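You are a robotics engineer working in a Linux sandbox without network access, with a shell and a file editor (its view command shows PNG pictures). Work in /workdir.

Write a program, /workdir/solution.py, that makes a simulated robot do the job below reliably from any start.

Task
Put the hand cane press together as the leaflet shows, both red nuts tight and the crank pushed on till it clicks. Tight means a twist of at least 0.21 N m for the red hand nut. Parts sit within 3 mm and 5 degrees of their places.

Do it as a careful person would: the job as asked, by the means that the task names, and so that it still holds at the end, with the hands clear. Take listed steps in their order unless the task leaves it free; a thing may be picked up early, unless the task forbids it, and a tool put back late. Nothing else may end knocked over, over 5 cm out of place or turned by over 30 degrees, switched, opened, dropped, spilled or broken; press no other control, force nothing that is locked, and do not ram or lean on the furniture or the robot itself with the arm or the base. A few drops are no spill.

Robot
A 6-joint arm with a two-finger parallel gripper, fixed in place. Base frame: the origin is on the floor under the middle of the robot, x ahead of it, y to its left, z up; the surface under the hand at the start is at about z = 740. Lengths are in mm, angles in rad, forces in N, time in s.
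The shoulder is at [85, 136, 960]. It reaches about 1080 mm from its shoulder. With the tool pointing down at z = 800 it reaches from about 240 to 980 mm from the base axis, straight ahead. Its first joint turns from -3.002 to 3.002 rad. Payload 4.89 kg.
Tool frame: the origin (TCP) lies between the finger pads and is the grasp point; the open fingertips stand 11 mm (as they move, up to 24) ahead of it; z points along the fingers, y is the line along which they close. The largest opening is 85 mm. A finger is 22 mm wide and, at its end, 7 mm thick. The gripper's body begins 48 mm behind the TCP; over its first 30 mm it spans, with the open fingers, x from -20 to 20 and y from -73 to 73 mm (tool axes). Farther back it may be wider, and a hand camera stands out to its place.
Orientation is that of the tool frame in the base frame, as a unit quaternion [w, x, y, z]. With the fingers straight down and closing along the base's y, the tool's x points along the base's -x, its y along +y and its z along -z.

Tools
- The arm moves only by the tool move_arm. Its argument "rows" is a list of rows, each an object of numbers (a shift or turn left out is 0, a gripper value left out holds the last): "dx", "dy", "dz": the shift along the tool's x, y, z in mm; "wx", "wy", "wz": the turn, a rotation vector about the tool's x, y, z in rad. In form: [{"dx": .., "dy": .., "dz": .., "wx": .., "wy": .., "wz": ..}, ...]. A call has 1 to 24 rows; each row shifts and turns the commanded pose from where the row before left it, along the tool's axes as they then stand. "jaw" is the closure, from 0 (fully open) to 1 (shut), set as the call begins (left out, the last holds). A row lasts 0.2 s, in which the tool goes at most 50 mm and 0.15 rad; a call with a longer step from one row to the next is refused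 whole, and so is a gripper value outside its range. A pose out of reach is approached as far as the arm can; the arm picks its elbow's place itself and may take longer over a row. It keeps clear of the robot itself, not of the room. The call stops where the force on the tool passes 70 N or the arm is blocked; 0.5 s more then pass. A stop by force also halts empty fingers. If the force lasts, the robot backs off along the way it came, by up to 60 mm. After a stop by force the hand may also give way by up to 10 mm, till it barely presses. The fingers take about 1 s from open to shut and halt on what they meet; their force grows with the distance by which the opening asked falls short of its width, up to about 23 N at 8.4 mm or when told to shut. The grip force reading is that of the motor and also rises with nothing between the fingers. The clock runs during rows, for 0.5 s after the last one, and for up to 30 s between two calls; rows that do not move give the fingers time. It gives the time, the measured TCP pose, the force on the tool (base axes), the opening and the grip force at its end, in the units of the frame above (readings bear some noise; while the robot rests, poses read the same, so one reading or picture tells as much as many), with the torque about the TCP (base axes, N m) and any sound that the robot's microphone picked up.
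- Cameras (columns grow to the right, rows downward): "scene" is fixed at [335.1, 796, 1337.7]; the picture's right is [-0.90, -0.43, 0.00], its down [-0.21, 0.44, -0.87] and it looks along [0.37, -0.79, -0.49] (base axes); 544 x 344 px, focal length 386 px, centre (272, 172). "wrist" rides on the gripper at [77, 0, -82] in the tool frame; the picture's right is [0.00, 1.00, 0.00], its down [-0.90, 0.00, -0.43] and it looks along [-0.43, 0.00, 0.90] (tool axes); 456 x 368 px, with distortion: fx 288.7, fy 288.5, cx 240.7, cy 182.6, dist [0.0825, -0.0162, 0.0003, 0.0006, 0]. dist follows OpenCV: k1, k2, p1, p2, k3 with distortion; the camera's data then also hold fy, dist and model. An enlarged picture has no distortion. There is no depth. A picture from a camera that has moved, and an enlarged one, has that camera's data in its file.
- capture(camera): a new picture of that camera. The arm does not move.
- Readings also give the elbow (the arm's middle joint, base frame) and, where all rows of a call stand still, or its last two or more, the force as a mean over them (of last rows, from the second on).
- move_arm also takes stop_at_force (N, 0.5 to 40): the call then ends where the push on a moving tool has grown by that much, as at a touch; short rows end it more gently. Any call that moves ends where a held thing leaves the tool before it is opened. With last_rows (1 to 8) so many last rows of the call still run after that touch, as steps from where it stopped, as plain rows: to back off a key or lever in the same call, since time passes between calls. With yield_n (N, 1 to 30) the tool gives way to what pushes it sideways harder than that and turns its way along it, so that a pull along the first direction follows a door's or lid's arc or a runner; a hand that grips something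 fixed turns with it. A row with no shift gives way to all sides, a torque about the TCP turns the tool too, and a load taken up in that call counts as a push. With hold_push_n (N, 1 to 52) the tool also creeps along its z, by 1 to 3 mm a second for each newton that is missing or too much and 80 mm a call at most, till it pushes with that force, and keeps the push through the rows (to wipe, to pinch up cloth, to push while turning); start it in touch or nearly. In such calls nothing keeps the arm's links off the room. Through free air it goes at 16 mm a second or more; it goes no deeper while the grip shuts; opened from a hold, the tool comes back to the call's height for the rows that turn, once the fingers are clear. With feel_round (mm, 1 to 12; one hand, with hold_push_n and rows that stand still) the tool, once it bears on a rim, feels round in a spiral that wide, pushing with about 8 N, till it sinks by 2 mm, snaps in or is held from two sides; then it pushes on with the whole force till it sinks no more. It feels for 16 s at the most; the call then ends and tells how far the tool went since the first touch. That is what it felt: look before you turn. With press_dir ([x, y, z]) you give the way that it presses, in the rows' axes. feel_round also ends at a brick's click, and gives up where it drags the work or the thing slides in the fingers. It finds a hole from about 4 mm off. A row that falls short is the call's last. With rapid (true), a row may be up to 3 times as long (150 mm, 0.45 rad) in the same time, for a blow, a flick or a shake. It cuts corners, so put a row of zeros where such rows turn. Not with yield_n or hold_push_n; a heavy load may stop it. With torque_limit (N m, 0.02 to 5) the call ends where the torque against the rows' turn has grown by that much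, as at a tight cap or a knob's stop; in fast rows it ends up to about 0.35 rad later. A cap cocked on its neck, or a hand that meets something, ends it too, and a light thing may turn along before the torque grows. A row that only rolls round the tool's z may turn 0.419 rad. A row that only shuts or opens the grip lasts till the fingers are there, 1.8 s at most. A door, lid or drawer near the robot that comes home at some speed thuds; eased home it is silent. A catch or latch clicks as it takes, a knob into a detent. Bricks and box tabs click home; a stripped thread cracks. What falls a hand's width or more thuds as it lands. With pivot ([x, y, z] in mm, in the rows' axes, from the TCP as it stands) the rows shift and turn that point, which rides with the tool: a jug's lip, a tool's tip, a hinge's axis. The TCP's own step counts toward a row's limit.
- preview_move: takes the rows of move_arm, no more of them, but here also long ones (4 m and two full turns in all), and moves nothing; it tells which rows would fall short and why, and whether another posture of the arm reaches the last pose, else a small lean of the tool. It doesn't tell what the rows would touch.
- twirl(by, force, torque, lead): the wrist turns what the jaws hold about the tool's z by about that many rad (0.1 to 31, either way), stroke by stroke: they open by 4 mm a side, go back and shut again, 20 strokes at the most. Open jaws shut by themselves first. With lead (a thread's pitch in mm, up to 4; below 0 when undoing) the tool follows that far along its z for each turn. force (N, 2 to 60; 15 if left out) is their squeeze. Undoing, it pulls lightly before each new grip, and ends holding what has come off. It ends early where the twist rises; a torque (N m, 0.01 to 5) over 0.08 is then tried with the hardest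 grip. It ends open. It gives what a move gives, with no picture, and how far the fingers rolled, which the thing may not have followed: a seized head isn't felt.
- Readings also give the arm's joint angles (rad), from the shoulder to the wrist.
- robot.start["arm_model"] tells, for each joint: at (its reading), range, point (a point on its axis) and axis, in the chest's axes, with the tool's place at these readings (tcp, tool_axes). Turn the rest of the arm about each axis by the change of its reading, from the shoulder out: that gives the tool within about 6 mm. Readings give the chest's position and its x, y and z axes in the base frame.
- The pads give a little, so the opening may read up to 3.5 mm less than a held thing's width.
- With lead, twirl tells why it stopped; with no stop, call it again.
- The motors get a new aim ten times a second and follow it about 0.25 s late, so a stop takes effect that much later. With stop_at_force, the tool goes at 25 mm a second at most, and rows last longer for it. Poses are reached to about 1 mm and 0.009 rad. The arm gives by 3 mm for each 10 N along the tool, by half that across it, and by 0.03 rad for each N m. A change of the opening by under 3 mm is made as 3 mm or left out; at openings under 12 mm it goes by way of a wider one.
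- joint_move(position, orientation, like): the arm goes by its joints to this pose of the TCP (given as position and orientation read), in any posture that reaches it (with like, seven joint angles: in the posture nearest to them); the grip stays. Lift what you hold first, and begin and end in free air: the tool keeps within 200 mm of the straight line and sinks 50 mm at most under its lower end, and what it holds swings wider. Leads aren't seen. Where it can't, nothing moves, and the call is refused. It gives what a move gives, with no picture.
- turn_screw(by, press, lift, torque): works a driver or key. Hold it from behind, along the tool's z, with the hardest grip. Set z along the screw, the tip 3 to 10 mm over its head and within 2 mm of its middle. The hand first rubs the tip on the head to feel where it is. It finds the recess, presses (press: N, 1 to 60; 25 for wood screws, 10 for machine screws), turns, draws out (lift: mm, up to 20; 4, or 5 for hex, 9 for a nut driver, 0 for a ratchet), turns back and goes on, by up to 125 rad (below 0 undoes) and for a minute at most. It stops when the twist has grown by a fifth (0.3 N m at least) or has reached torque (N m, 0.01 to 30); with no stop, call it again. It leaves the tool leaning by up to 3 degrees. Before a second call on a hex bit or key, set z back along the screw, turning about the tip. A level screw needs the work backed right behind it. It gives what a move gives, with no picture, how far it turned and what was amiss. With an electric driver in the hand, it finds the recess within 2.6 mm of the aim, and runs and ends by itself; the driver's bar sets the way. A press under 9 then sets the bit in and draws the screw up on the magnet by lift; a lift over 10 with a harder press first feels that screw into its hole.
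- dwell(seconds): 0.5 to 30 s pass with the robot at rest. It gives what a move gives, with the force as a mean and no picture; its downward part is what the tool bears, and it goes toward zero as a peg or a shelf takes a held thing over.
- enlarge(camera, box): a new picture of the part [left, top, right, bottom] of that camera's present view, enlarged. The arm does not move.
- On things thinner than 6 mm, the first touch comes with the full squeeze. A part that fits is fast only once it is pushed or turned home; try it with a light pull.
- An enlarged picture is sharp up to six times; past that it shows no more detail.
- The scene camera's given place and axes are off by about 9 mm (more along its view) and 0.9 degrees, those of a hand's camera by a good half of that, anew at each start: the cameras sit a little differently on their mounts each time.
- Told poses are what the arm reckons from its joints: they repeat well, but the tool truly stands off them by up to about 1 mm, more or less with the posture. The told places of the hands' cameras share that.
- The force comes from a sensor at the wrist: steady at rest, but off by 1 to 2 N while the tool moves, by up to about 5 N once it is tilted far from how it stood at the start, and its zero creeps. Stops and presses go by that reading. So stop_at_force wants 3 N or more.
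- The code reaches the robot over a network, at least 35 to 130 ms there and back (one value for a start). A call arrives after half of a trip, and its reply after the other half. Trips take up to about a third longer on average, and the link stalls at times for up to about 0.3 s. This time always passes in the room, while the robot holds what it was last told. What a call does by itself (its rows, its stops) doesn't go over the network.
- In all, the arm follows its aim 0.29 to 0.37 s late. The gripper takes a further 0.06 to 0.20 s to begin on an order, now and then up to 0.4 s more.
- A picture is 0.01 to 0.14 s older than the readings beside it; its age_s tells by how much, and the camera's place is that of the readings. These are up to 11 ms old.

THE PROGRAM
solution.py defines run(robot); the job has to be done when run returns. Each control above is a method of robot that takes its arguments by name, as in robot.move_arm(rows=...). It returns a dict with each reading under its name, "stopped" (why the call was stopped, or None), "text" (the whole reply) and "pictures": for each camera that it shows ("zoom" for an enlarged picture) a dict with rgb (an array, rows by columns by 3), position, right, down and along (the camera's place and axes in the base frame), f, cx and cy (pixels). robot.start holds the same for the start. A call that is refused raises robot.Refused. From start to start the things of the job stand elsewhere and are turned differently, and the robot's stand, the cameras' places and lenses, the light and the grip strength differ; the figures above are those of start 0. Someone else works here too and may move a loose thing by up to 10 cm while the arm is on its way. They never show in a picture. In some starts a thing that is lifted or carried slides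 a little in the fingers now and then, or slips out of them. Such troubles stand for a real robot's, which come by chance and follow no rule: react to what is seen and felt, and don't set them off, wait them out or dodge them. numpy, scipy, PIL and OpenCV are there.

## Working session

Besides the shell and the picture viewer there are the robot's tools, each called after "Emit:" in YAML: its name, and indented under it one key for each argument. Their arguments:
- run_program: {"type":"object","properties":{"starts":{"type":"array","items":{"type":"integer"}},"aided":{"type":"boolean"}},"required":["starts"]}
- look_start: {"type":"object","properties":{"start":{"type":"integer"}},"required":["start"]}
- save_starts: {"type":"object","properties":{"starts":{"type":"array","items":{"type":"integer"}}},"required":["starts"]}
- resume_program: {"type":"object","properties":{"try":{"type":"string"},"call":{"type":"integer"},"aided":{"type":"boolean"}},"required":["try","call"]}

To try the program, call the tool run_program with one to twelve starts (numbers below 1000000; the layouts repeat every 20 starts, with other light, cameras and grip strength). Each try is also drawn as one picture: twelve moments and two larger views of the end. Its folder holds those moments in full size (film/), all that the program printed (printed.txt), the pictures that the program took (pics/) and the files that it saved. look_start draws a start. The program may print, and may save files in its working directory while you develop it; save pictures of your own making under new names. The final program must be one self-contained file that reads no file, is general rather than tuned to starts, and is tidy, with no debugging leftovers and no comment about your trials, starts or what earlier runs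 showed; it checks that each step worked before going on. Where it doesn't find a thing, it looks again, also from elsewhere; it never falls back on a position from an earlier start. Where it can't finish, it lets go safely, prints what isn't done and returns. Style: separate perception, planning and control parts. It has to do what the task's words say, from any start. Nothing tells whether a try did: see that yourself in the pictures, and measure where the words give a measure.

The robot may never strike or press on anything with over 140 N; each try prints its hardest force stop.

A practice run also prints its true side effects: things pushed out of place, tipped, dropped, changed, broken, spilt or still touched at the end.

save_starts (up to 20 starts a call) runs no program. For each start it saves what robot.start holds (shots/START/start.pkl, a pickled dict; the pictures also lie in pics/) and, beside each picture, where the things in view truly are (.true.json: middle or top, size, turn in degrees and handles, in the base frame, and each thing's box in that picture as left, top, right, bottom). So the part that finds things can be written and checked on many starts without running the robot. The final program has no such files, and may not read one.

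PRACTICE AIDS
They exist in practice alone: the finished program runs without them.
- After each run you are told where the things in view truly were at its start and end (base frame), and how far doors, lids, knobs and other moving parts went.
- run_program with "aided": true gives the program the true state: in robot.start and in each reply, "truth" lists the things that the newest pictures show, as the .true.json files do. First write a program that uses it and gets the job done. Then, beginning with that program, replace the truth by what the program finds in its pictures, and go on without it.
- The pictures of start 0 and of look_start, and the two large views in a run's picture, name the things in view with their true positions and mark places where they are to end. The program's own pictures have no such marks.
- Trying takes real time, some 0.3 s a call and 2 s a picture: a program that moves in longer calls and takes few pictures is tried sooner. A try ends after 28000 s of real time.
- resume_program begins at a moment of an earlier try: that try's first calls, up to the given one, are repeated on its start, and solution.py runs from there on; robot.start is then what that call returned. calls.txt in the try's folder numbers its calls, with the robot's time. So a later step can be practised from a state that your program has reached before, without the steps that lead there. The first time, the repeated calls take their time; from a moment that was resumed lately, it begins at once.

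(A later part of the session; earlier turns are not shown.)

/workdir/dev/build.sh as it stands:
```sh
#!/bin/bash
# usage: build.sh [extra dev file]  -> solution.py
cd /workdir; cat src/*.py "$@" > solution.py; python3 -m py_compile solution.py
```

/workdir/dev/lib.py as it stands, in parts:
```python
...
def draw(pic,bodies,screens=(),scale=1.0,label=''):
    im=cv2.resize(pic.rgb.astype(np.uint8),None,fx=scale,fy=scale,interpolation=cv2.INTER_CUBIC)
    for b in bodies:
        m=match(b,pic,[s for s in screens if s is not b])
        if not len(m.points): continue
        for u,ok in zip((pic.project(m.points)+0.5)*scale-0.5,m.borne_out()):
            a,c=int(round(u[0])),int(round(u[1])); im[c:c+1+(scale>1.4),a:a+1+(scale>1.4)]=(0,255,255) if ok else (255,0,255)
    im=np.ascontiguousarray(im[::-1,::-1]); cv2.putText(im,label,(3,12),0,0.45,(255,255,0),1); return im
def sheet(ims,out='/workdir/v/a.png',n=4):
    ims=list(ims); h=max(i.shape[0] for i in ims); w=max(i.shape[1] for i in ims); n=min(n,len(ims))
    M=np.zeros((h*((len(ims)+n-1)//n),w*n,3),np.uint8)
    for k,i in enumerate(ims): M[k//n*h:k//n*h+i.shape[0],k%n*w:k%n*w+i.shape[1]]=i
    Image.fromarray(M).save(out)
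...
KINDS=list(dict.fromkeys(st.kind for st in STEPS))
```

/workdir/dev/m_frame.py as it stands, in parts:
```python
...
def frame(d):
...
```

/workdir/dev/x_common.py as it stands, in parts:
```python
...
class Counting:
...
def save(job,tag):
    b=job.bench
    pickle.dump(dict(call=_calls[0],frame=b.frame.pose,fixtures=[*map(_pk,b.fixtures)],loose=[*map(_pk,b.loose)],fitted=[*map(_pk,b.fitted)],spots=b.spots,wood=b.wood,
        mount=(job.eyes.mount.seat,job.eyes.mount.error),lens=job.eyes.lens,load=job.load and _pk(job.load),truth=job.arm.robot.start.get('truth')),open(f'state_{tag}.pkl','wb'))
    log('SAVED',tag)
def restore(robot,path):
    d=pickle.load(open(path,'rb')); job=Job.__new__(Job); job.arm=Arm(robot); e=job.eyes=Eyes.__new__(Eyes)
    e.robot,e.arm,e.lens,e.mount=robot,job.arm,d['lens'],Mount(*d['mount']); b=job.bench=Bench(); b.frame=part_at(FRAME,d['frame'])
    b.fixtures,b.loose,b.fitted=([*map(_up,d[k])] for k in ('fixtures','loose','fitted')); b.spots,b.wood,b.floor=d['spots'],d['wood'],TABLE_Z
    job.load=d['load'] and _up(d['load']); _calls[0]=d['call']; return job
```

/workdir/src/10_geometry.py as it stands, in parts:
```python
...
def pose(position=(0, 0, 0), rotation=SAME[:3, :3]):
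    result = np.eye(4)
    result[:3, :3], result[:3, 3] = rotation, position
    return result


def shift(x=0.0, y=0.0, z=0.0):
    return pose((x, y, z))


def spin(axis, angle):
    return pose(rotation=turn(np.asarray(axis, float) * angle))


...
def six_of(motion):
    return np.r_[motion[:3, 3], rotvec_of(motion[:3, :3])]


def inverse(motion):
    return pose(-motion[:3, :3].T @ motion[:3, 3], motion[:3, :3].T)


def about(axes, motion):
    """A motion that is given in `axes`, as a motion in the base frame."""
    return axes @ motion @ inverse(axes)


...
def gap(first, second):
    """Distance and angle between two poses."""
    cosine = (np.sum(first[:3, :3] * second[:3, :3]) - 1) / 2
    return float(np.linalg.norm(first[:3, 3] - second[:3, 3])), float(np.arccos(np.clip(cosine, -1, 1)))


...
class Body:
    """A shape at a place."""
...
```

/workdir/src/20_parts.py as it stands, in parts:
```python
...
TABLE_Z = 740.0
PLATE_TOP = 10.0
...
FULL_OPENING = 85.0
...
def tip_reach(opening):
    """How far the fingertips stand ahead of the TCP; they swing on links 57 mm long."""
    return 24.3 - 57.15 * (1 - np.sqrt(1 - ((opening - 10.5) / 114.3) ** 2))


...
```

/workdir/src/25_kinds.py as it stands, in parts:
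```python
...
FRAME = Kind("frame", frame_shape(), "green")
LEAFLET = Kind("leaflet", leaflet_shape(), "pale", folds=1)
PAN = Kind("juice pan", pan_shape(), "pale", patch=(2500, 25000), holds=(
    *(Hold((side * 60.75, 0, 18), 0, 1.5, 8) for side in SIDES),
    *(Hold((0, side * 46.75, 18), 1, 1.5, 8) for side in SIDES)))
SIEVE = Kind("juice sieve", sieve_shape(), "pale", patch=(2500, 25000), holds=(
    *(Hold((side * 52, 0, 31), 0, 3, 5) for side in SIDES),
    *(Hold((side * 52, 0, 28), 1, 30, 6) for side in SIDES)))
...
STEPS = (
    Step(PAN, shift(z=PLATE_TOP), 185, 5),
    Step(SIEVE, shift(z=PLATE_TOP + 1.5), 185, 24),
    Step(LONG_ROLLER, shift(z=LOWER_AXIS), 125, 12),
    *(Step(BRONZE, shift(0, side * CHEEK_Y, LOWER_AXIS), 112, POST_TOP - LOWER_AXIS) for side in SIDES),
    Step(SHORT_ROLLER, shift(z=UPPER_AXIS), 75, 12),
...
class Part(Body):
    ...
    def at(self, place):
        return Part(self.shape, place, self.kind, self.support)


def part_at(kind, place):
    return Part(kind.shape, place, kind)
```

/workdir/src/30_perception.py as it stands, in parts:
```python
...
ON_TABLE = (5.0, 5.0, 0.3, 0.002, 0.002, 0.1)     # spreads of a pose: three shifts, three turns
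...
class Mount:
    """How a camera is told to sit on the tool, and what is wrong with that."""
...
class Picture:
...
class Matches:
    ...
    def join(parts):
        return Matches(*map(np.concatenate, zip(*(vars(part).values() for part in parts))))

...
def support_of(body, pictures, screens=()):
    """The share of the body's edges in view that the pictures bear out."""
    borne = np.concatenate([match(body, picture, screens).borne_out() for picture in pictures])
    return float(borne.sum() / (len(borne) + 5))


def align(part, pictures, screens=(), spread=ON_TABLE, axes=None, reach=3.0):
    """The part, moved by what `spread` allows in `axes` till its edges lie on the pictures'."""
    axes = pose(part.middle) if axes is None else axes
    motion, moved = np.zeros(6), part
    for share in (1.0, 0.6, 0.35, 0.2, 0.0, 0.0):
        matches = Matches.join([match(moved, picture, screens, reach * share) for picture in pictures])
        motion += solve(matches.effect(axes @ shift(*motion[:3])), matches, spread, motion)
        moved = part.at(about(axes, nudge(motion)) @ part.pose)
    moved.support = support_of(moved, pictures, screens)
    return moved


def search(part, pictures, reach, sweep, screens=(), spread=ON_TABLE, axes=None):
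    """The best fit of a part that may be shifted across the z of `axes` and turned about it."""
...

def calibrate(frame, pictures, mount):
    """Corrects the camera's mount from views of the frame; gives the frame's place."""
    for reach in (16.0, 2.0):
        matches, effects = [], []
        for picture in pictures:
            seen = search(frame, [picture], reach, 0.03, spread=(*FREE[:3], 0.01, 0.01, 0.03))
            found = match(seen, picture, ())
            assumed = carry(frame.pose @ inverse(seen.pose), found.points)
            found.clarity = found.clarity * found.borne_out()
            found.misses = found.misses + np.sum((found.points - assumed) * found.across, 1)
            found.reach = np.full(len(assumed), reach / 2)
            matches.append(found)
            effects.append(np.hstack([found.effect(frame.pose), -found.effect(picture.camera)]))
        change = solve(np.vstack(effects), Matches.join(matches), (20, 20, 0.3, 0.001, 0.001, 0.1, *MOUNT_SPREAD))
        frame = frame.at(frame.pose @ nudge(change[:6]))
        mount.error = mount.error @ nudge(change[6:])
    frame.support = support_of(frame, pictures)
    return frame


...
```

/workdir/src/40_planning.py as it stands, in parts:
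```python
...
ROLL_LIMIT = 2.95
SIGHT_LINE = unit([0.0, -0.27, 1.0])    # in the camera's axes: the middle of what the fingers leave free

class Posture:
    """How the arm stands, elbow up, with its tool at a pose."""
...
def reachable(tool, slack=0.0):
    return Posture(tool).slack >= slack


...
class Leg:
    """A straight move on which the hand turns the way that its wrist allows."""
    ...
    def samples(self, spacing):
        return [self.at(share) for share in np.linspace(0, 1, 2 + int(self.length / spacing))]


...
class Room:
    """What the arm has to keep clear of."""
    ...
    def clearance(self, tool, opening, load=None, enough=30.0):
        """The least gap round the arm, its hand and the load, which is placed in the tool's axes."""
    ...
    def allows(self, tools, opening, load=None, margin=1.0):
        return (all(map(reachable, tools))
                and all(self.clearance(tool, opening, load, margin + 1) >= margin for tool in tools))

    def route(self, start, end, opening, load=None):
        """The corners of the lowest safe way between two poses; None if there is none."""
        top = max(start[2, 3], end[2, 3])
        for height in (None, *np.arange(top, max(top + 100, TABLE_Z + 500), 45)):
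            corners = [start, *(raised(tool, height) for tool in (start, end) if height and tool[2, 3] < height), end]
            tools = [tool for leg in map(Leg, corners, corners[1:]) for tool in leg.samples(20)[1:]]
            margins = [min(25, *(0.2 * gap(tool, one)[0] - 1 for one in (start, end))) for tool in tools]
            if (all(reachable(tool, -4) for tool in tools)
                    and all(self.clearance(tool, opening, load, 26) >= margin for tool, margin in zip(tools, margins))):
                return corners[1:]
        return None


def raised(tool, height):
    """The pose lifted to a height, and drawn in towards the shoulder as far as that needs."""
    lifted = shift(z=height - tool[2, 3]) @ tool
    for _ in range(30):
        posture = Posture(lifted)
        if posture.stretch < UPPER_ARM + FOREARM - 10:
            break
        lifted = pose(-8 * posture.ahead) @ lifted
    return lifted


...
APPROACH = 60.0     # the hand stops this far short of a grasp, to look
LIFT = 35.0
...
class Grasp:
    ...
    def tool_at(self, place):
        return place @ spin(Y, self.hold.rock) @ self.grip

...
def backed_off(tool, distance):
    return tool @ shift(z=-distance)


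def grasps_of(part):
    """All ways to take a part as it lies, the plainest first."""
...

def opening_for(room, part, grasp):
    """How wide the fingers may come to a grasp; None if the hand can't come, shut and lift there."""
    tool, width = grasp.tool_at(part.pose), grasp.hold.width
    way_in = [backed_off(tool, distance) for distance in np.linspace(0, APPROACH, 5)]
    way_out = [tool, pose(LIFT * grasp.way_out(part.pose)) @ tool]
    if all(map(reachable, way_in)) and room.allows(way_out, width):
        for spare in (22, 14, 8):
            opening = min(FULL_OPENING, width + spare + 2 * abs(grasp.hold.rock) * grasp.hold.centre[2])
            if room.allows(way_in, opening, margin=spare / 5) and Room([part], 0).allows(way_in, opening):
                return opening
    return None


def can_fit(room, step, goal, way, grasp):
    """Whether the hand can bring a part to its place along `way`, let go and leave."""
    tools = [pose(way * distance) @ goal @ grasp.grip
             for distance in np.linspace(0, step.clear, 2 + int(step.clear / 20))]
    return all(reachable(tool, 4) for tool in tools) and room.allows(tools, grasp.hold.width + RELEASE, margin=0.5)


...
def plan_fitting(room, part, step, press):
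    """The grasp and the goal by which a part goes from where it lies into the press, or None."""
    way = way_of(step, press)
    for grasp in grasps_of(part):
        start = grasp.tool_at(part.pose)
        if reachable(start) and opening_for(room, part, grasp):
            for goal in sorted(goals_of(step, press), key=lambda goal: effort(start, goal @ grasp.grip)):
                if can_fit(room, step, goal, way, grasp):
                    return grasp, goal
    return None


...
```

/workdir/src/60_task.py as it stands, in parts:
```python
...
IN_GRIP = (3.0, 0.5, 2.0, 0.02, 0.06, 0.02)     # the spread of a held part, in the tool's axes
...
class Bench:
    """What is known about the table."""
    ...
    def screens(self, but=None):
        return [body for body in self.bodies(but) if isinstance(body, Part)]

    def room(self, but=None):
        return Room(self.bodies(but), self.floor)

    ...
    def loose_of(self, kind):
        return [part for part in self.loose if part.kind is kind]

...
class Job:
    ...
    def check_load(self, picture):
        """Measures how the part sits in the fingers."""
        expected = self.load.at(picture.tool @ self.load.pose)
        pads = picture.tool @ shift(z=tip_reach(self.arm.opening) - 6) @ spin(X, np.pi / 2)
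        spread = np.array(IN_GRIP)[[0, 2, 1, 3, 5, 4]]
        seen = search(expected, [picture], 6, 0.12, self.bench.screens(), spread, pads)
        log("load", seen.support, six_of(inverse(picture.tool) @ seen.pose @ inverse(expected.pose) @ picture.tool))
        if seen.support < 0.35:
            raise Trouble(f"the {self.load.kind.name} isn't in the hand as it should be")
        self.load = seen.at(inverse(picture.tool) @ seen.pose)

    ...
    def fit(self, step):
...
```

```bash
cd /workdir && cat runs/011_start7/log.txt; head -80 runs/011_start7/calls.txt | tail -15; ls runs/011_start7 runs/011_start7/pics | head -100; cat dev/lib.py; cat dev/t9.py
```

```text
29 leaflet [913.4 -89.1 872.1] 0.75
39 frame [639.1 -5.0 739.9] 0.76 [-5.7 3.2 -6.3 -0.7 5.6 9.0]
41 fits ((pan 0.16) (siev 0.09))
41 lead pale 22156 [331.7 -61.3 770.0] None
43 fits ((pan 0.95) (siev 0.44) (roll 0.00) (roll 0.27))
43 lead pale 14292 [720.4 183.6 770.0] juice pan
45 fits ((pan 0.26) (siev 0.84) (roll 0.00) (roll 0.21) (guar 0.21))
45 lead pale 10218 [862.4 282.2 770.0] juice sieve
47 fits ((pan 0.37) (siev 0.38) (roll 0.57) (roll 0.00) (guar 0.46))
47 lead pale 6400 [482.3 229.0 770.0] long-shaft roller
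49 fits ((pan 0.35) (siev 0.41) (roll 0.00) (roll 0.61) (guar 0.36))
49 lead pale 5830 [558.6 264.5 770.0] short-shaft roller
51 fits ((brid 0.68))
51 lead green 4920 [565.3 -273.3 770.0] top bridge
53 fits ((pan 0.28) (siev 0.16) (roll 0.00) (roll 0.12) (guar 0.12))
53 lead pale 3527 [370.5 -256.5 770.0] None
56 fits ((roll 0.00) (roll 0.10) (bear 0.21) (guar 0.23))
56 lead pale 2323 [535.8 522.1 770.0] None
58 fits ((bear 0.57))
58 lead bronze 1583 [610.3 105.8 770.0] bronze bearing
60 fits ((brid 0.19) (cran 0.67) (cran 0.27))
60 lead green 1260 [720.4 -184.9 770.0] hand crank
62 fits ((bear 0.79) (guar 0.24))
62 lead pale 1141 [609.1 -150.6 770.0] nylon bearing
64 fits ((bear 0.70) (guar 0.11))
64 lead pale 1040 [460.9 -143.1 770.0] nylon bearing
66 fits ((bear 0.37) (guar 0.82))
66 lead pale 952 [741.9 -347.2 770.0] feed guard
68 fits ((nut 0.84))
68 lead red 945 [480.4 23.3 770.0] red hand nut
70 fits ((nut 0.83))
70 lead red 897 [492.5 -70.7 770.0] red hand nut
72 fits ((bear 0.76))
72 lead bronze 73 [524.4 -122.6 770.0] bronze bearing
72 SAVED 0
72 == juice pan 0.30
76 seen 0.92 [2.0 -0.5 -0.1 | 0.0 0.0 0.0]
80 gripped 3.00 [-0.3 -0.4 -0.3 | -0.2 0.1 0.0] [1.0 -0.2 0.4]
81 lifted [0.0 0.6 -0.2] (-0.10 -0.06 0.00)
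82 load 0.90 [-2.0 -0.2 5.6 | 0.2 -5.0 0.2]
85 load 0.89 [-1.0 0.3 5.3 | 0.2 -4.2 0.0]
85 press 0.71 [0.6 -0.1 0.1 | -0.0 -0.0 0.0]
91 load 0.78 [-1.8 0.4 5.3 | 0.1 -4.1 0.6]
91 press 0.69 [0.1 0.2 -0.2 | -0.0 -0.0 -0.1]
96 settled [0.5 -1.9 9.4 | -0.3 -0.0 0.2] [1.0 -20.3 5.0]
97 in True [-0.3 0.1 0.1 | -0.2 0.2 0.0] [-0.1 -0.2 0.8]
101 placed 0.88 [0.5 -1.3 1.0 | -2.3 -0.2 0.5]
101 SAVED 1
101 == juice sieve 0.26
105 seen 0.80 [0.0 0.2 -0.3 | -0.0 -0.0 -0.1]
109 gripped 4.10 [0.4 -0.4 -0.4 | -0.4 0.1 0.2] [0.3 -0.2 1.1]
110 lifted [0.7 0.5 -0.4] (-0.14 0.10 -0.01)
111 load 0.71 [-0.1 0.0 1.7 | -0.2 -0.9 -0.0]
114 load 0.73 [0.2 -0.1 1.4 | -0.1 -1.3 -0.2]
114 press 0.79 [0.1 -0.0 0.2 | 0.0 -0.0 -0.0]
120 load 0.66 [-2.4 -0.1 -4.0 | 0.4 4.2 0.2]
120 press 0.81 [0.4 -0.1 0.1 | 0.0 -0.0 -0.0]
125 settled [0.6 0.0 28.3 | -0.0 -0.1 -0.0] [0.8 -0.4 -0.2]
126 in True [0.0 -0.6 4.3 | -0.2 0.2 -0.0] [0.9 0.2 0.9]
130 placed 0.76 [0.3 -0.5 2.3 | 0.3 -0.3 -0.9]
130 SAVED 2
130 == long-shaft roller 0.06
134 seen 0.75 [0.8 0.2 -0.0 | 0.0 -0.0 -0.0]
138 gripped 47.70 [-0.2 0.0 -0.7 | -0.1 -0.4 -0.3] [0.7 -0.2 1.3]
139 lifted [1.1 0.9 -5.1] (-0.14 0.16 0.00)
140 load 0.81 [0.1 0.2 -0.7 | 0.1 -0.1 -0.2]
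143 load 0.67 [-0.0 0.0 -0.1 | -0.0 -0.2 -0.0]
143 press 0.62 [0.5 0.2 -0.1 | -0.0 -0.0 -0.0]
149 load 0.76 [-0.0 -0.1 0.0 | -0.1 -0.0 -0.0]
149 press 0.64 [0.5 0.1 -0.6 | -0.0 0.0 -0.1]
152 settled [0.1 -0.2 16.1 | 0.0 -0.1 -0.2] [0.9 1.1 -5.2]
153 in True [0.4 -0.3 0.3 | -0.1 -0.1 -0.0] [0.8 0.7 -5.0]
157 placed 0.63 [0.5 -0.7 -0.7 | -0.1 -0.1 -0.1]
157 SAVED 3
157 == bronze bearing 0.17
161 seen 0.78 [-0.1 0.3 -0.5 | -0.0 -0.1 0.3]
165 gripped 23.30 [-0.3 -0.5 -0.4 | 0.3 -0.5 -0.0] [2.2 0.1 1.4]
166 lifted [1.2 -0.6 -1.4] (0.09 0.20 -0.02)
167 load 0.77 [-0.6 -0.5 0.1 | -0.4 0.6 -0.2]
66 138.7 s enlarge
67 143.4 s move_arm
68 143.5 s enlarge
69 146.1 s move_arm
70 146.2 s enlarge
71 148.7 s move_arm
72 148.7 s enlarge
73 150.0 s move_arm
74 155.5 s move_arm
75 158.2 s move_arm
76 158.3 s enlarge
77 160.1 s move_arm
78 161.7 s move_arm
79 164.8 s move_arm
80 166.3 s move_arm
runs/011_start7:
calls.txt
film
film.png
log.txt
pics
printed.txt
solution.py
state_0.pkl
state_1.pkl
state_2.pkl
state_3.pkl

runs/011_start7/pics:
000_scene.json
000_scene.png
000_wrist.json
000_wrist.png
001_scene.json
001_scene.png
003_zoom.json
003_zoom.png
006_zoom.json
006_zoom.png
008_zoom.json
008_zoom.png
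011_zoom.json
011_zoom.png
013_zoom.json
013_zoom.png
016_zoom.json
016_zoom.png
018_zoom.json
018_zoom.png
021_zoom.json
021_zoom.png
023_zoom.json
023_zoom.png
026_zoom.json
026_zoom.png
028_zoom.json
028_zoom.png
031_zoom.json
031_zoom.png
033_zoom.json
033_zoom.png
036_zoom.json
036_zoom.png
038_zoom.json
038_zoom.png
041_zoom.json
041_zoom.png
043_zoom.json
043_zoom.png
046_zoom.json
046_zoom.png
048_zoom.json
048_zoom.png
051_zoom.json
051_zoom.png
053_zoom.json
053_zoom.png
056_zoom.json
056_zoom.png
059_zoom.json
059_zoom.png
061_zoom.json
061_zoom.png
064_zoom.json
064_zoom.png
066_zoom.json
066_zoom.png
070_zoom.json
070_zoom.png
073_zoom.json
073_zoom.png
075_zoom.json
075_zoom.png
078_zoom.json
078_zoom.png
080_zoom.json
080_zoom.png
083_zoom.json
083_zoom.png
085_zoom.json
085_zoom.png
088_zoom.json
088_zoom.png
090_zoom.json
090_zoom.png
095_zoom.json
095_zoom.png
102_zoom.json
102_zoom.png
106_zoom.json
106_zoom.png
113_zoom.json
113_zoom.png
125_zoom.json
125_zoom.png
import glob,pickle,json,sys,time,os
from PIL import Image, ImageDraw
for _f in sorted(glob.glob('/workdir/src/*.py')): exec(compile(open(_f).read(),_f,'exec'))
np.set_printoptions(precision=2,suppress=True,linewidth=170)
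def truth(s):
    out=[]
    for c in ('scene','wrist'):
        for t in json.load(open(f'/workdir/shots/{s%20}/pics/000_{c}.true.json'))['things']:
            if 'stand' not in t['name'] and 'leaflet' not in t['name'] and 'cradle' not in t['name'] and not any(o['name']==t['name'] and o['centre']==t['centre'] for o in out): out.append(t)
    return out
def draw(pic,bodies,screens=(),scale=1.0,label=''):
    im=cv2.resize(pic.rgb.astype(np.uint8),None,fx=scale,fy=scale,interpolation=cv2.INTER_CUBIC)
    for b in bodies:
        m=match(b,pic,[s for s in screens if s is not b])
        if not len(m.points): continue
        for u,ok in zip((pic.project(m.points)+0.5)*scale-0.5,m.borne_out()):
            a,c=int(round(u[0])),int(round(u[1])); im[c:c+1+(scale>1.4),a:a+1+(scale>1.4)]=(0,255,255) if ok else (255,0,255)
    im=np.ascontiguousarray(im[::-1,::-1]); cv2.putText(im,label,(3,12),0,0.45,(255,255,0),1); return im
def sheet(ims,out='/workdir/v/a.png',n=4):
    ims=list(ims); h=max(i.shape[0] for i in ims); w=max(i.shape[1] for i in ims); n=min(n,len(ims))
    M=np.zeros((h*((len(ims)+n-1)//n),w*n,3),np.uint8)
    for k,i in enumerate(ims): M[k//n*h:k//n*h+i.shape[0],k%n*w:k%n*w+i.shape[1]]=i
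    Image.fromarray(M).save(out)
def survey(s):
    f=sorted(glob.glob(f'/workdir/runs/*_start{s}/survey.pkl'))[-1]; d=pickle.load(open(f,'rb'))
    m=Mount(*d['mount']); pics=[Picture(r,m,85) for r in d['raw']]
    return part_at(FRAME,d['frame']),m,pics,d
LF={0:(1089,49,-92),18:(436,-62,90),2:(1162,10,-94),8:(1095,-59,-82),11:(296,317,136),14:(1121,71,-87),15:(1152,39,-89)}
def leaflet(s): x,y,a=LF[s]; return part_at(LEAFLET,shift(x,y,740)@spin(Z,np.radians(a+90))@shift(-96.5))
KINDS=list(dict.fromkeys(st.kind for st in STEPS))
exec(open('/workdir/dev/lib.py').read())
def true_parts(s,fr=None):
    P=[]
    for t in truth(s):
        k=[k for k in KINDS if k.name==t['name']][0]; a=np.radians(t['yaw']); c=np.array(t['centre'])
        off={PAN:90,SIEVE:90,BRONZE:90,NYLON:90,GUARD:90,BRIDGE:90,NUT:0,LONG_ROLLER:180,SHORT_ROLLER:180,CRANK:139.4}[k]
        T=spin(Z,a+np.radians(off))@k.rests[0]; m=carry(T,k.shape.middle)
        P.append(part_at(k,shift(c[0]-m[0],c[1]-m[1],740)@T))
    return P
if __name__=='__main__':
  for s in LF:
    fr,m,pics,d=survey(s); P=true_parts(s); lf=leaflet(s); done=[]; o=[]; t0=time.time()
    seats=[Body(p.kind.seat,p.pose) for p in P if p.kind.seat]
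    for st in STEPS:
        p=[p for p in P if p.kind is st.kind][0]; P.remove(p)
        room=Room([fr,lf,*P,*done,*seats]); goal=fr.pose@st.goal; res='NOPICK'; way=Z
        if st.kind is CRANK: way=-fr.pose[:3,1]; goals=[goal@spin(Y,a) for a in (np.pi/2,-np.pi/2)]
        else: goals=[goal@t for t in st.kind.twins]
        for g in grasps_of(p):
            if can_take(room,p,g):
                res='NOFIT'
                ok=[G for G in goals if can_fit(room,st,G,way,g.grip,g.width)]
                if ok: res=f"{g.cost:.2f}/{g.opening-g.width:.0f}"; break
        o.append(f"{st.kind.name.split()[0][:2]}{st.kind.name.split()[-1][:2]} {res}".replace('0.00/22','ok')); done.append(p.at(goal))
    print(s,round(time.time()-t0,1),', '.join(o))
```

View /workdir/start0/pics/000_scene.png

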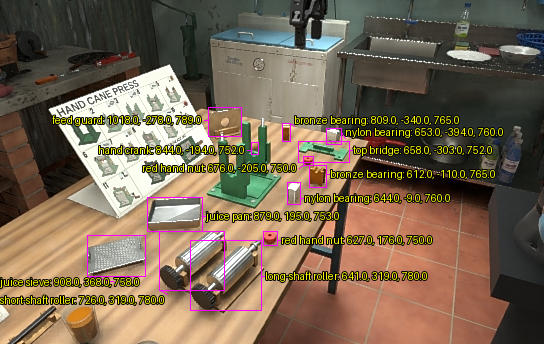

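```bash
cd /workdir && ls runs/011_start7/pics | grep png | tail -22 | tr '\n' ' '; cat runs/011_start7/pics/085_zoom.json; sed -n 80,170p runs/011_start7/calls.txt | grep enlarge | tr '\n' ';'; cat runs/011_start7/printed.txt | tail -20
```

```text
080_zoom.png 083_zoom.png 085_zoom.png 088_zoom.png 090_zoom.png 095_zoom.png 102_zoom.png 106_zoom.png 113_zoom.png 125_zoom.png 130_zoom.png 137_zoom.png 140_zoom.png 147_zoom.png 159_zoom.png 163_zoom.png 170_zoom.png 173_zoom.png 180_zoom.png 189_zoom.png 194_zoom.png 200_zoom.png {"position": [425.7, -9.7, 1114.0], "right": [-0.5038, 0.8638, 0.0025], "down": [0.7808, 0.4542, 0.4289], "along": [0.3693, 0.218, -0.9034], "f": 925.8, "cx": 216.0, "cy": 451.8, "age_s": 0.021}82 168.5 s enlarge;85 175.7 s enlarge;91 191.3 s enlarge;101 211.3 s enlarge;105 219.9 s enlarge;111 230.3 s enlarge;114 238.9 s enlarge;120 253.6 s enlarge;130 273.9 s enlarge;134 283.6 s enlarge;140 294.0 s enlarge;143 301.5 s enlarge;149 314.3 s enlarge;157 328.5 s enlarge;161 336.9 s enlarge;167 346.9 s enlarge;Traceback (most recent call last):
  File "<frozen runpy>", line 203, in _run_module_as_main
  File "<frozen runpy>", line 88, in _run_code
  File "solution.py", line 1504, in run
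    job.fit(step); save(job,i+1)
    ~~~~~~~^^^^^^
  File "solution.py", line 1456, in fit
    self.insert(step, goal)
    ~~~~~~~~~~~^^^^^^^^^^^^
  File "solution.py", line 1434, in insert
    self.travel(tool_for(goal, step.clear))
    ~~~~~~~~~~~^^^^^^^^^^^^^^^^^^^^^^^^^^^^
  File "solution.py", line 1283, in travel
    raise Trouble("there is no safe way for the hand")
<run_path>.Trouble: there is no safe way for the hand
```

```bash
cd /workdir && cat >> dev/lib.py <<'EOF'
def runpics(run):
    run=glob.glob(f'/workdir/runs/{run}*')[0] if not run.startswith('/') else run
    calls=[int(l.split()[0]) for l in open(run+'/calls.txt') if l.split()[-1]=='enlarge']
    fs=sorted(glob.glob(run+'/pics/*_zoom.png'),key=lambda f:int(os.path.basename(f).split('_')[0]))
    out={}
    for c,f in zip(calls[::-1],fs[::-1]):
        d=json.load(open(f[:-4]+'.json')); d['rgb']=np.array(Image.open(f).convert('RGB')); out[c]=d
    return out
_ALL={k.name:k for k in (*KINDS,FRAME,LEAFLET)}
def _up(t): return part_at(_ALL[t[0]],t[2]) if t[1] else Body(_ALL[t[0]].seat,t[2])
def state(run,tag):
    run=glob.glob(f'/workdir/runs/{run}*')[0]
    d=pickle.load(open(f'{run}/state_{tag}.pkl','rb')); b=Bench(); b.frame=part_at(FRAME,d['frame'])
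    b.fixtures,b.loose,b.fitted=([*map(_up,d[k])] for k in ('fixtures','loose','fitted')); b.spots,b.wood,b.floor=d['spots'],d['wood'],TABLE_Z
    return b,Mount(*d['mount']),d
def f6(s): return '['+' '.join(f'{v:.1f}' for v in s[:3])+' | '+' '.join(f'{np.degrees(v):.1f}' for v in s[3:])+']'
EOF
cat > dev/t12.py <<'EOF'
exec(open('/workdir/dev/lib.py').read())
P=runpics('011'); ims=[]
for tag,kind,cs,seen_c in ((0,PAN,(82,85,91),76),(1,SIEVE,(111,114,120),105)):
    b,m,d=state('011',tag); part=b.loose_of(kind)[0]
    g,goal=plan_fitting(b.room(but=part),part,STEPS[tag],b.frame.pose)
    load=inverse(g.grip)
    for c in cs:
        pic=Picture(P[c],m,3.5); exp=part.at(pic.tool@load)
        pads=pic.tool@shift(z=tip_reach(3)-6)
        a=align(exp,[pic],[b.frame],IN_GRIP,pads,2.0)
        print(c,'exp',round(support_of(exp,[pic],[b.frame]),2),'al',round(a.support,2),f6(six_of(inverse(pads)@a.pose@inverse(exp.pose)@pads)))
        ims.append(draw(pic,[exp],[b.frame],label=str(c)))
sheet(ims,n=3)
EOF
python3 dev/t12.py
```

```text
82 exp 0.32 al 0.88 [-0.2 -0.2 0.1 | -0.2 -1.2 0.0]
85 exp 0.36 al 0.85 [-0.0 -0.3 0.2 | -0.1 -1.1 -0.0]
91 exp 0.52 al 0.83 [-0.4 -0.3 0.1 | 0.0 0.3 -0.0]
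111 exp 0.6 al 0.74 [-0.4 0.3 0.6 | 0.6 -0.2 -0.1]
114 exp 0.66 al 0.74 [-0.4 0.2 0.4 | 0.1 0.1 -0.4]
120 exp 0.52 al 0.72 [-0.1 0.1 -0.1 | 0.9 -0.3 0.0]
```

View /workdir/v/a.png

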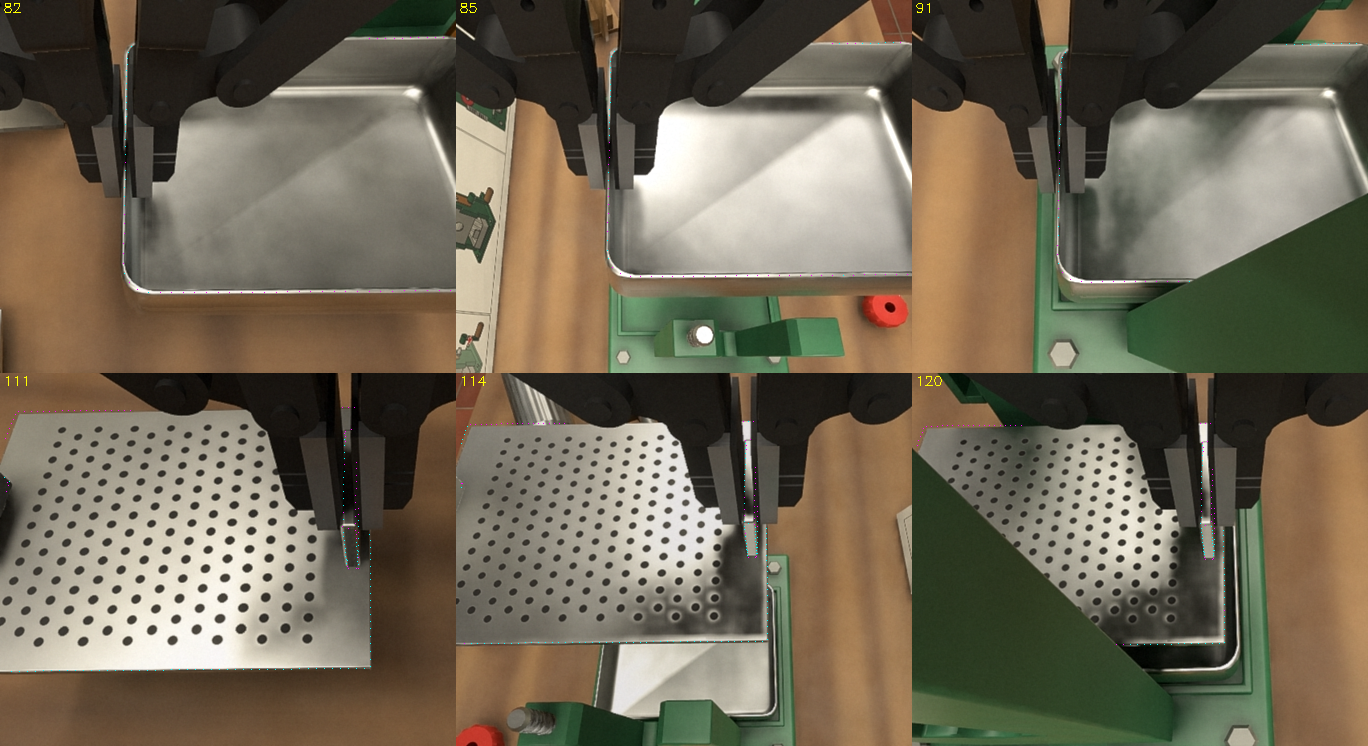

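```bash
cd /workdir && python3 - <<'EOF'
import re
def sub(f,a,b,n=1):
    s=open(f).read(); assert a in s,(f,a[:50]); open(f,'w').write(s.replace(a,b,n))
P='src/30_perception.py'
sub(P,'''def align(part, pictures, screens=(), spread=ON_TABLE, axes=None, reach=3.0):
    """The part, moved by what `spread` allows in `axes` till its edges lie on the pictures'."""
    axes = pose(part.middle) if axes is None else axes
    motion, moved = np.zeros(6), part
''','''def align(part, pictures, screens=(), spread=ON_TABLE, axes=None, reach=3.0, start=None):
    """The part, moved by what `spread` allows in `axes` till its edges lie on the pictures'."""
    axes = pose(part.middle) if axes is None else axes
    moved = start or part
    motion = six_of(about(inverse(axes), moved.pose @ inverse(part.pose)))
''')
sub(P,'''def calibrate(frame''','''def locate(part, pictures, screens, spread, axes, reach, sweep):
    """Where a part is that most likely hasn't moved, but may have."""
    near = align(part, pictures, screens, spread, axes, 2.0)
    far = search(part, pictures, reach, sweep, screens, spread, axes)
    far = align(part, pictures, screens, spread, axes, 1.0, far)
    return far if far.support > near.support + 0.08 else near


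def calibrate(frame''')
L='src/40_planning.py'
s=open(L).read(); a=s.index('    def route(self'); b=s.index('def raised')
s=s[:a]+'''    def passes(self, leg, opening, load, margin, ends):
        """Whether a leg keeps a margin, which dwindles towards the ends of the whole way."""
        tools = leg.samples(20)[1:]
        return all(reachable(tool, -4) for tool in tools) and all(
            self.clearance(tool, opening, load, margin + 1) >= min(margin, *(0.2 * gap(tool, end)[0] - 1 for end in ends))
            for tool in tools)

    def route(self, start, end, opening, load=None):
        """The corners of the lowest safe way between two poses: up, across and down; or None."""
        aloft = Room(self.bodies, max(self.floor, TABLE_Z + LOOSE_HEIGHT))
        top = max(start[2, 3], end[2, 3])
        for height in (TABLE_Z, *np.arange(top, max(top + 100, TABLE_Z + 500), 45)):
            first, last = (raised(tool, height) if tool[2, 3] < height else tool for tool in (start, end))
            if (aloft.passes(Leg(first, last), opening, load, 25, (start, end))
                    and all(self.passes(leg, opening, load, 2, (start, end)) for leg in (Leg(start, first), Leg(last, end)))):
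                return [corner for corner in (first, last) if corner is not start and corner is not end] + [end]
        return None


'''+s[b:]
s=s.replace('''SIGHT_LINE =''','''LOOSE_HEIGHT = 95.0     # the hand travels above whatever may have been put down unseen
SIGHT_LINE =''')
open(L,'w').write(s)
sub('src/25_kinds.py','shift(z=PLATE_TOP + 1.5), 185, 24','shift(z=PLATE_TOP + 4), 185, 22')
T='src/60_task.py'
sub(T,'seen = search(expected, [picture], 6, 0.12, self.bench.screens(), spread, pads)','seen = locate(expected, [picture], self.bench.screens(), spread, pads, 6, 0.12)')
sub(T,"six_of(inverse(picture.tool) @ seen.pose @ inverse(expected.pose) @ picture.tool))","six_of(about(inverse(pads @ spin(X, -np.pi / 2)), seen.pose @ inverse(expected.pose))))")
EOF
cat > dev/x_b.py <<'EOF'
def run(robot):
    job=restore(Counting(robot),'/workdir/runs/011_start7/state_3.pkl')
    for i,step in list(enumerate(STEPS))[3:10]:
        job.fit(step); save(job,i+1)
EOF
dev/build.sh dev/x_common.py dev/x_b.py
```

```text
(no output)
```

Emit:
resume_program:
  try: "011_start7"
  call: 157
  aided: true

```text
start 7: the program crashed; ended at 347 s after 10 calls; force stops 0; side effects: hp mid is still touched; picture: runs/012_start7/film.png
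truly, at the start (base frame, mm): juice pan middle [721.0, 181.0, 753.0], turned -92.0 degrees; juice sieve middle [869.0, 277.0, 758.0], turned -174.0 degrees; long-shaft roller middle [491.0, 216.0, 780.0], turned -155.0 degrees; short-shaft roller middle [562.0, 262.0, 780.0], turned -155.0 degrees; bronze bearing middle [609.0, 105.0, 765.0], turned -126.0 degrees; nylon bearing middle [610.0, -150.0, 760.0], turned 146.0 degrees; bronze bearing middle [532.0, -151.0, 765.0], turned 5.0 degrees; nylon bearing middle [464.0, -142.0, 760.0], turned 27.0 degrees; top bridge middle [583.0, -301.0, 752.0], turned 135.0 degrees; feed guard middle [742.0, -344.0, 789.0], turned -69.0 degrees; red hand nut middle [478.0, 27.0, 750.0], turned -94.0 degrees; red hand nut middle [491.0, -70.0, 750.0], turned 174.0 degrees; hand crank middle [732.0, -212.0, 752.0], turned -136.0 degrees; roller cradle middle [527.0, 238.0, 760.0], turned -65.0 degrees
truly, at the end (base frame, mm): juice pan middle [640.0, -6.0, 763.0], turned -89.0 degrees; juice sieve middle [640.0, -6.0, 772.0], turned -91.0 degrees; long-shaft roller middle [640.0, -11.0, 818.0], turned 180.0 degrees; short-shaft roller middle [562.0, 263.0, 780.0], turned -155.0 degrees; bronze bearing middle [609.0, 105.0, 800.0], turned -126.0 degrees; nylon bearing middle [610.0, -150.0, 760.0], turned 146.0 degrees; bronze bearing middle [532.0, -151.0, 765.0], turned 5.0 degrees; nylon bearing middle [464.0, -142.0, 760.0], turned 27.0 degrees; top bridge middle [583.0, -301.0, 752.0], turned 135.0 degrees; feed guard middle [742.0, -344.0, 789.0], turned -69.0 degrees; red hand nut middle [478.0, 27.0, 750.0], turned -94.0 degrees; red hand nut middle [491.0, -70.0, 750.0], turned 174.0 degrees; hand crank middle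 [732.0, -212.0, 752.0], turned -136.0 degrees; roller cradle middle [527.0, 238.0, 760.0], turned -65.0 degrees; cane press leaflet middle [914.0, -89.0, 873.0], turned -88.0 degrees; filter lid middle [540.0, 530.0, 755.0], turned -90.0 degrees
Traceback (most recent call last):
  File "solution.py", line 1520, in run
    job.fit(step); save(job,i+1)
    ~~~~~~~^^^^^^
  File "solution.py", line 1472, in fit
    self.insert(step, goal)
    ~~~~~~~~~~~^^^^^^^^^^^^
  File "solution.py", line 1450, in insert
    self.travel(tool_for(goal, step.clear))
    ~~~~~~~~~~~^^^^^^^^^^^^^^^^^^^^^^^^^^^^
  File "solution.py", line 1299, in travel
    raise Trouble("there is no safe way for the hand")
<run_path>.Trouble: there is no safe way for the hand
```

```bash
cd /workdir && cat runs/012_start7/log.txt; cat > dev/t13.py <<'EOF'
exec(open('/workdir/dev/lib.py').read())
b,m,d=state('011',3); step=STEPS[3]; part=b.loose_of(step.kind)[0]
g,goal=plan_fitting(b.room(but=part),part,step,b.frame.pose)
b.loose.remove(part); load=part.at(inverse(g.grip))
start=shift(z=35)@g.tool_at(part.pose); end=shift(z=step.clear)@goal@g.grip
room=b.room(); print(start,end)
print([ (getattr(x,'kind',None) and x.kind.name, round(Room([x]).clearance(end,23,load),1)) for x in room.bodies])
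for z in range(0,260,20): print(z,round(room.clearance(shift(z=z)@start,23,load),1),round(room.clearance(shift(z=z)@end,23,load),1),round(Posture(shift(z=z)@start).slack),round(Posture(shift(z=z)@end).slack))
EOF
python3 dev/t13.py
```

```text
157 == bronze bearing 0.17
161 seen 0.81 [0.0 0.3 -0.4 | -0.0 -0.1 0.3]
165 gripped 23.30 [-0.2 -0.4 -0.2 | -0.2 -0.1 -0.2] [1.8 0.2 1.3]
166 lifted [1.2 -0.4 -1.6] (0.09 0.19 0.00)
167 load 0.75 [0.0 -0.2 -0.6 | -0.3 0.2 -0.7]
[[ -0.79   0.59   0.14 606.06]
 [  0.58   0.8   -0.1  106.36]
 [ -0.17  -0.    -0.98 833.97]
 [  0.     0.     0.     1.  ]] [[ -0.99  -0.     0.17 636.33]
 [ -0.     1.     0.    56.87]
 [ -0.17   0.    -0.99 989.53]
 [  0.     0.     0.     1.  ]]
[('frame', 4.8), ('leaflet', 30.0), (None, 30.0), (None, 30.0), (None, 30.0), ('juice pan', 30.0), ('juice sieve', 30.0), ('long-shaft roller', 30.0), ('short-shaft roller', 30.0), ('top bridge', 30.0), ('hand crank', 30.0), ('nylon bearing', 30.0), ('nylon bearing', 30.0), ('feed guard', 30.0), ('red hand nut', 30.0), ('red hand nut', 30.0), ('bronze bearing', 30.0)]
0 1.0 4.8 80 87
20 1.0 20.9 80 87
40 1.0 30.0 80 87
60 1.8 30.0 80 87
80 10.4 30.0 80 87
100 11.1 30.0 80 87
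120 14.2 30.0 80 87
140 14.1 30.0 80 87
160 26.4 30.0 80 87
180 30.0 30.0 80 87
200 30.0 30.0 80 87
220 30.0 30.0 80 87
240 30.0 30.0 80 87
```

```bash
cd /workdir && python3 - <<'EOF'
def sub(f,a,b,n=1):
    s=open(f).read(); assert a in s,(f,a[:50]); open(f,'w').write(s.replace(a,b,n))
L='src/40_planning.py'
s=open(L).read(); a=s.index('def opening_for'); b=s.index('def can_fit')
s=s[:a]+'''def opening_for(room, part, grasp, margin=1.0):
    """How wide the fingers may come to a grasp; None if the hand can't come, shut and lift there."""
    tool, width = grasp.tool_at(part.pose), grasp.hold.width
    way_in = [backed_off(tool, distance) for distance in np.linspace(0, APPROACH, 5)]
    lifted = pose(LIFT * grasp.way_out(part.pose)) @ tool
    way_out = [tool, *(raised(lifted, lifted[2, 3] + up) for up in range(0, 151, 30))]
    if all(map(reachable, (*way_in, lifted))) and room.allows(way_out, width, margin=margin):
        way_in += [raised(way_in[-1], way_in[-1][2, 3] + up) for up in range(30, 121, 30)]
        for spare in (22, 14, 8):
            opening = min(FULL_OPENING, width + spare + 2 * abs(grasp.hold.rock) * grasp.hold.centre[2])
            if room.allows(way_in, opening, margin=max(margin, spare / 5)) and Room([part], 0).allows(way_in, opening):
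                return opening
    return None


'''+s[b:]
open(L,'w').write(s)
sub(L,'''    for grasp in grasps_of(part):
        start = grasp.tool_at(part.pose)
        if reachable(start) and opening_for(room, part, grasp):
''','''    grasps = grasps_of(part)
    for grasp, margin in sorted(itertools.product(grasps, (4.0, 1.0)), key=lambda pair: pair[0].cost + 0.5 / pair[1]):
        start = grasp.tool_at(part.pose)
        if reachable(start) and opening_for(room, part, grasp, margin):
''')
sub(L,'self.passes(leg, opening, load, 2, (start, end))','self.passes(leg, opening, load, 0, (start, end))')
EOF
python3 dev/t13.py | tail -14; dev/build.sh dev/x_common.py dev/x_b.py
```

```text
[('frame', 4.8), ('leaflet', 30.0), (None, 30.0), (None, 30.0), (None, 30.0), ('juice pan', 30.0), ('juice sieve', 30.0), ('long-shaft roller', 30.0), ('short-shaft roller', 30.0), ('top bridge', 30.0), ('hand crank', 30.0), ('nylon bearing', 30.0), ('nylon bearing', 30.0), ('feed guard', 30.0), ('red hand nut', 30.0), ('red hand nut', 30.0), ('bronze bearing', 30.0)]
0 1.0 4.8 73 86
20 1.0 20.9 73 86
40 1.0 30.0 73 86
60 1.8 30.0 73 86
80 11.3 30.0 73 86
100 12.6 30.0 73 86
120 14.2 30.0 73 86
140 14.1 30.0 73 86
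160 26.4 30.0 73 86
180 30.0 30.0 73 86
200 30.0 30.0 73 86
220 30.0 30.0 73 86
240 30.0 30.0 73 86
```

```bash
cd /workdir && python3 - <<'EOF'
def sub(f,a,b,n=1):
    s=open(f).read(); assert a in s,(f,a[:50]); open(f,'w').write(s.replace(a,b,n))
L='src/40_planning.py'
sub(L,'''        top = max(start[2, 3], end[2, 3])
''','''        tightest = min(3.0, *(self.clearance(tool, opening, load) for tool in (start, end))) - 2
        top = max(start[2, 3], end[2, 3])
''')
sub(L,'''and all(self.passes(leg, opening, load, 0, (start, end)) for leg in (Leg(start, first), Leg(last, end)))):''','''and all(self.passes(Leg(*ends), opening, load, tightest, ends) for ends in ((start, first), (last, end)))):''')
EOF
dev/build.sh dev/x_common.py dev/x_b.py
```

```text
(no output)
```

Emit:
resume_program:
  try: "011_start7"
  call: 157
  aided: true

```text
start 7: the program ran to its end; ended at 670 s after 169 calls; force stops 0; side effects: none; picture: runs/013_start7/film.png
truly, at the start (base frame, mm): juice pan middle [721.0, 181.0, 753.0], turned -92.0 degrees; juice sieve middle [869.0, 277.0, 758.0], turned -174.0 degrees; long-shaft roller middle [491.0, 216.0, 780.0], turned -155.0 degrees; short-shaft roller middle [562.0, 262.0, 780.0], turned -155.0 degrees; bronze bearing middle [609.0, 105.0, 765.0], turned -126.0 degrees; nylon bearing middle [610.0, -150.0, 760.0], turned 146.0 degrees; bronze bearing middle [532.0, -151.0, 765.0], turned 5.0 degrees; nylon bearing middle [464.0, -142.0, 760.0], turned 27.0 degrees; top bridge middle [583.0, -301.0, 752.0], turned 135.0 degrees; feed guard middle [742.0, -344.0, 789.0], turned -69.0 degrees; red hand nut middle [478.0, 27.0, 750.0], turned -94.0 degrees; red hand nut middle [491.0, -70.0, 750.0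], turned 174.0 degrees; hand crank middle [732.0, -212.0, 752.0], turned -136.0 degrees; roller cradle middle [527.0, 238.0, 760.0], turned -65.0 degrees
truly, at the end (base frame, mm): juice pan middle [640.0, -6.0, 763.0], turned -89.0 degrees; juice sieve middle [640.0, -6.0, 772.0], turned -91.0 degrees; long-shaft roller middle [640.0, -11.0, 818.0], turned 180.0 degrees; short-shaft roller middle [640.0, 1.0, 867.0], turned -180.0 degrees; nylon bearing middle [640.0, 57.0, 888.0], turned 89.0 degrees; bronze bearing middle [640.0, -67.0, 843.0], turned 90.0 degrees; nylon bearing middle [640.0, -67.0, 888.0], turned 90.0 degrees; top bridge middle [639.0, -5.0, 920.0], turned 90.0 degrees; feed guard middle [601.0, -5.0, 843.0], turned -90.0 degrees; red hand nut middle [478.0, 27.0, 750.0], turned -94.0 degrees; red hand nut middle [491.0, -70.0, 750.0], turned 174.0 degrees; hand crank middle [732.0, -212.0, 752.0], turned -136.0 degrees; cane press leaflet middle [914.0, -89.0, 873.0], turned -88.0 degrees; roller cradle middle [527.0, 238.0, 760.0], turned -65.0 degrees; guard stand middle [742.0, -344.0, 753.0], turned -69.0 degrees
```

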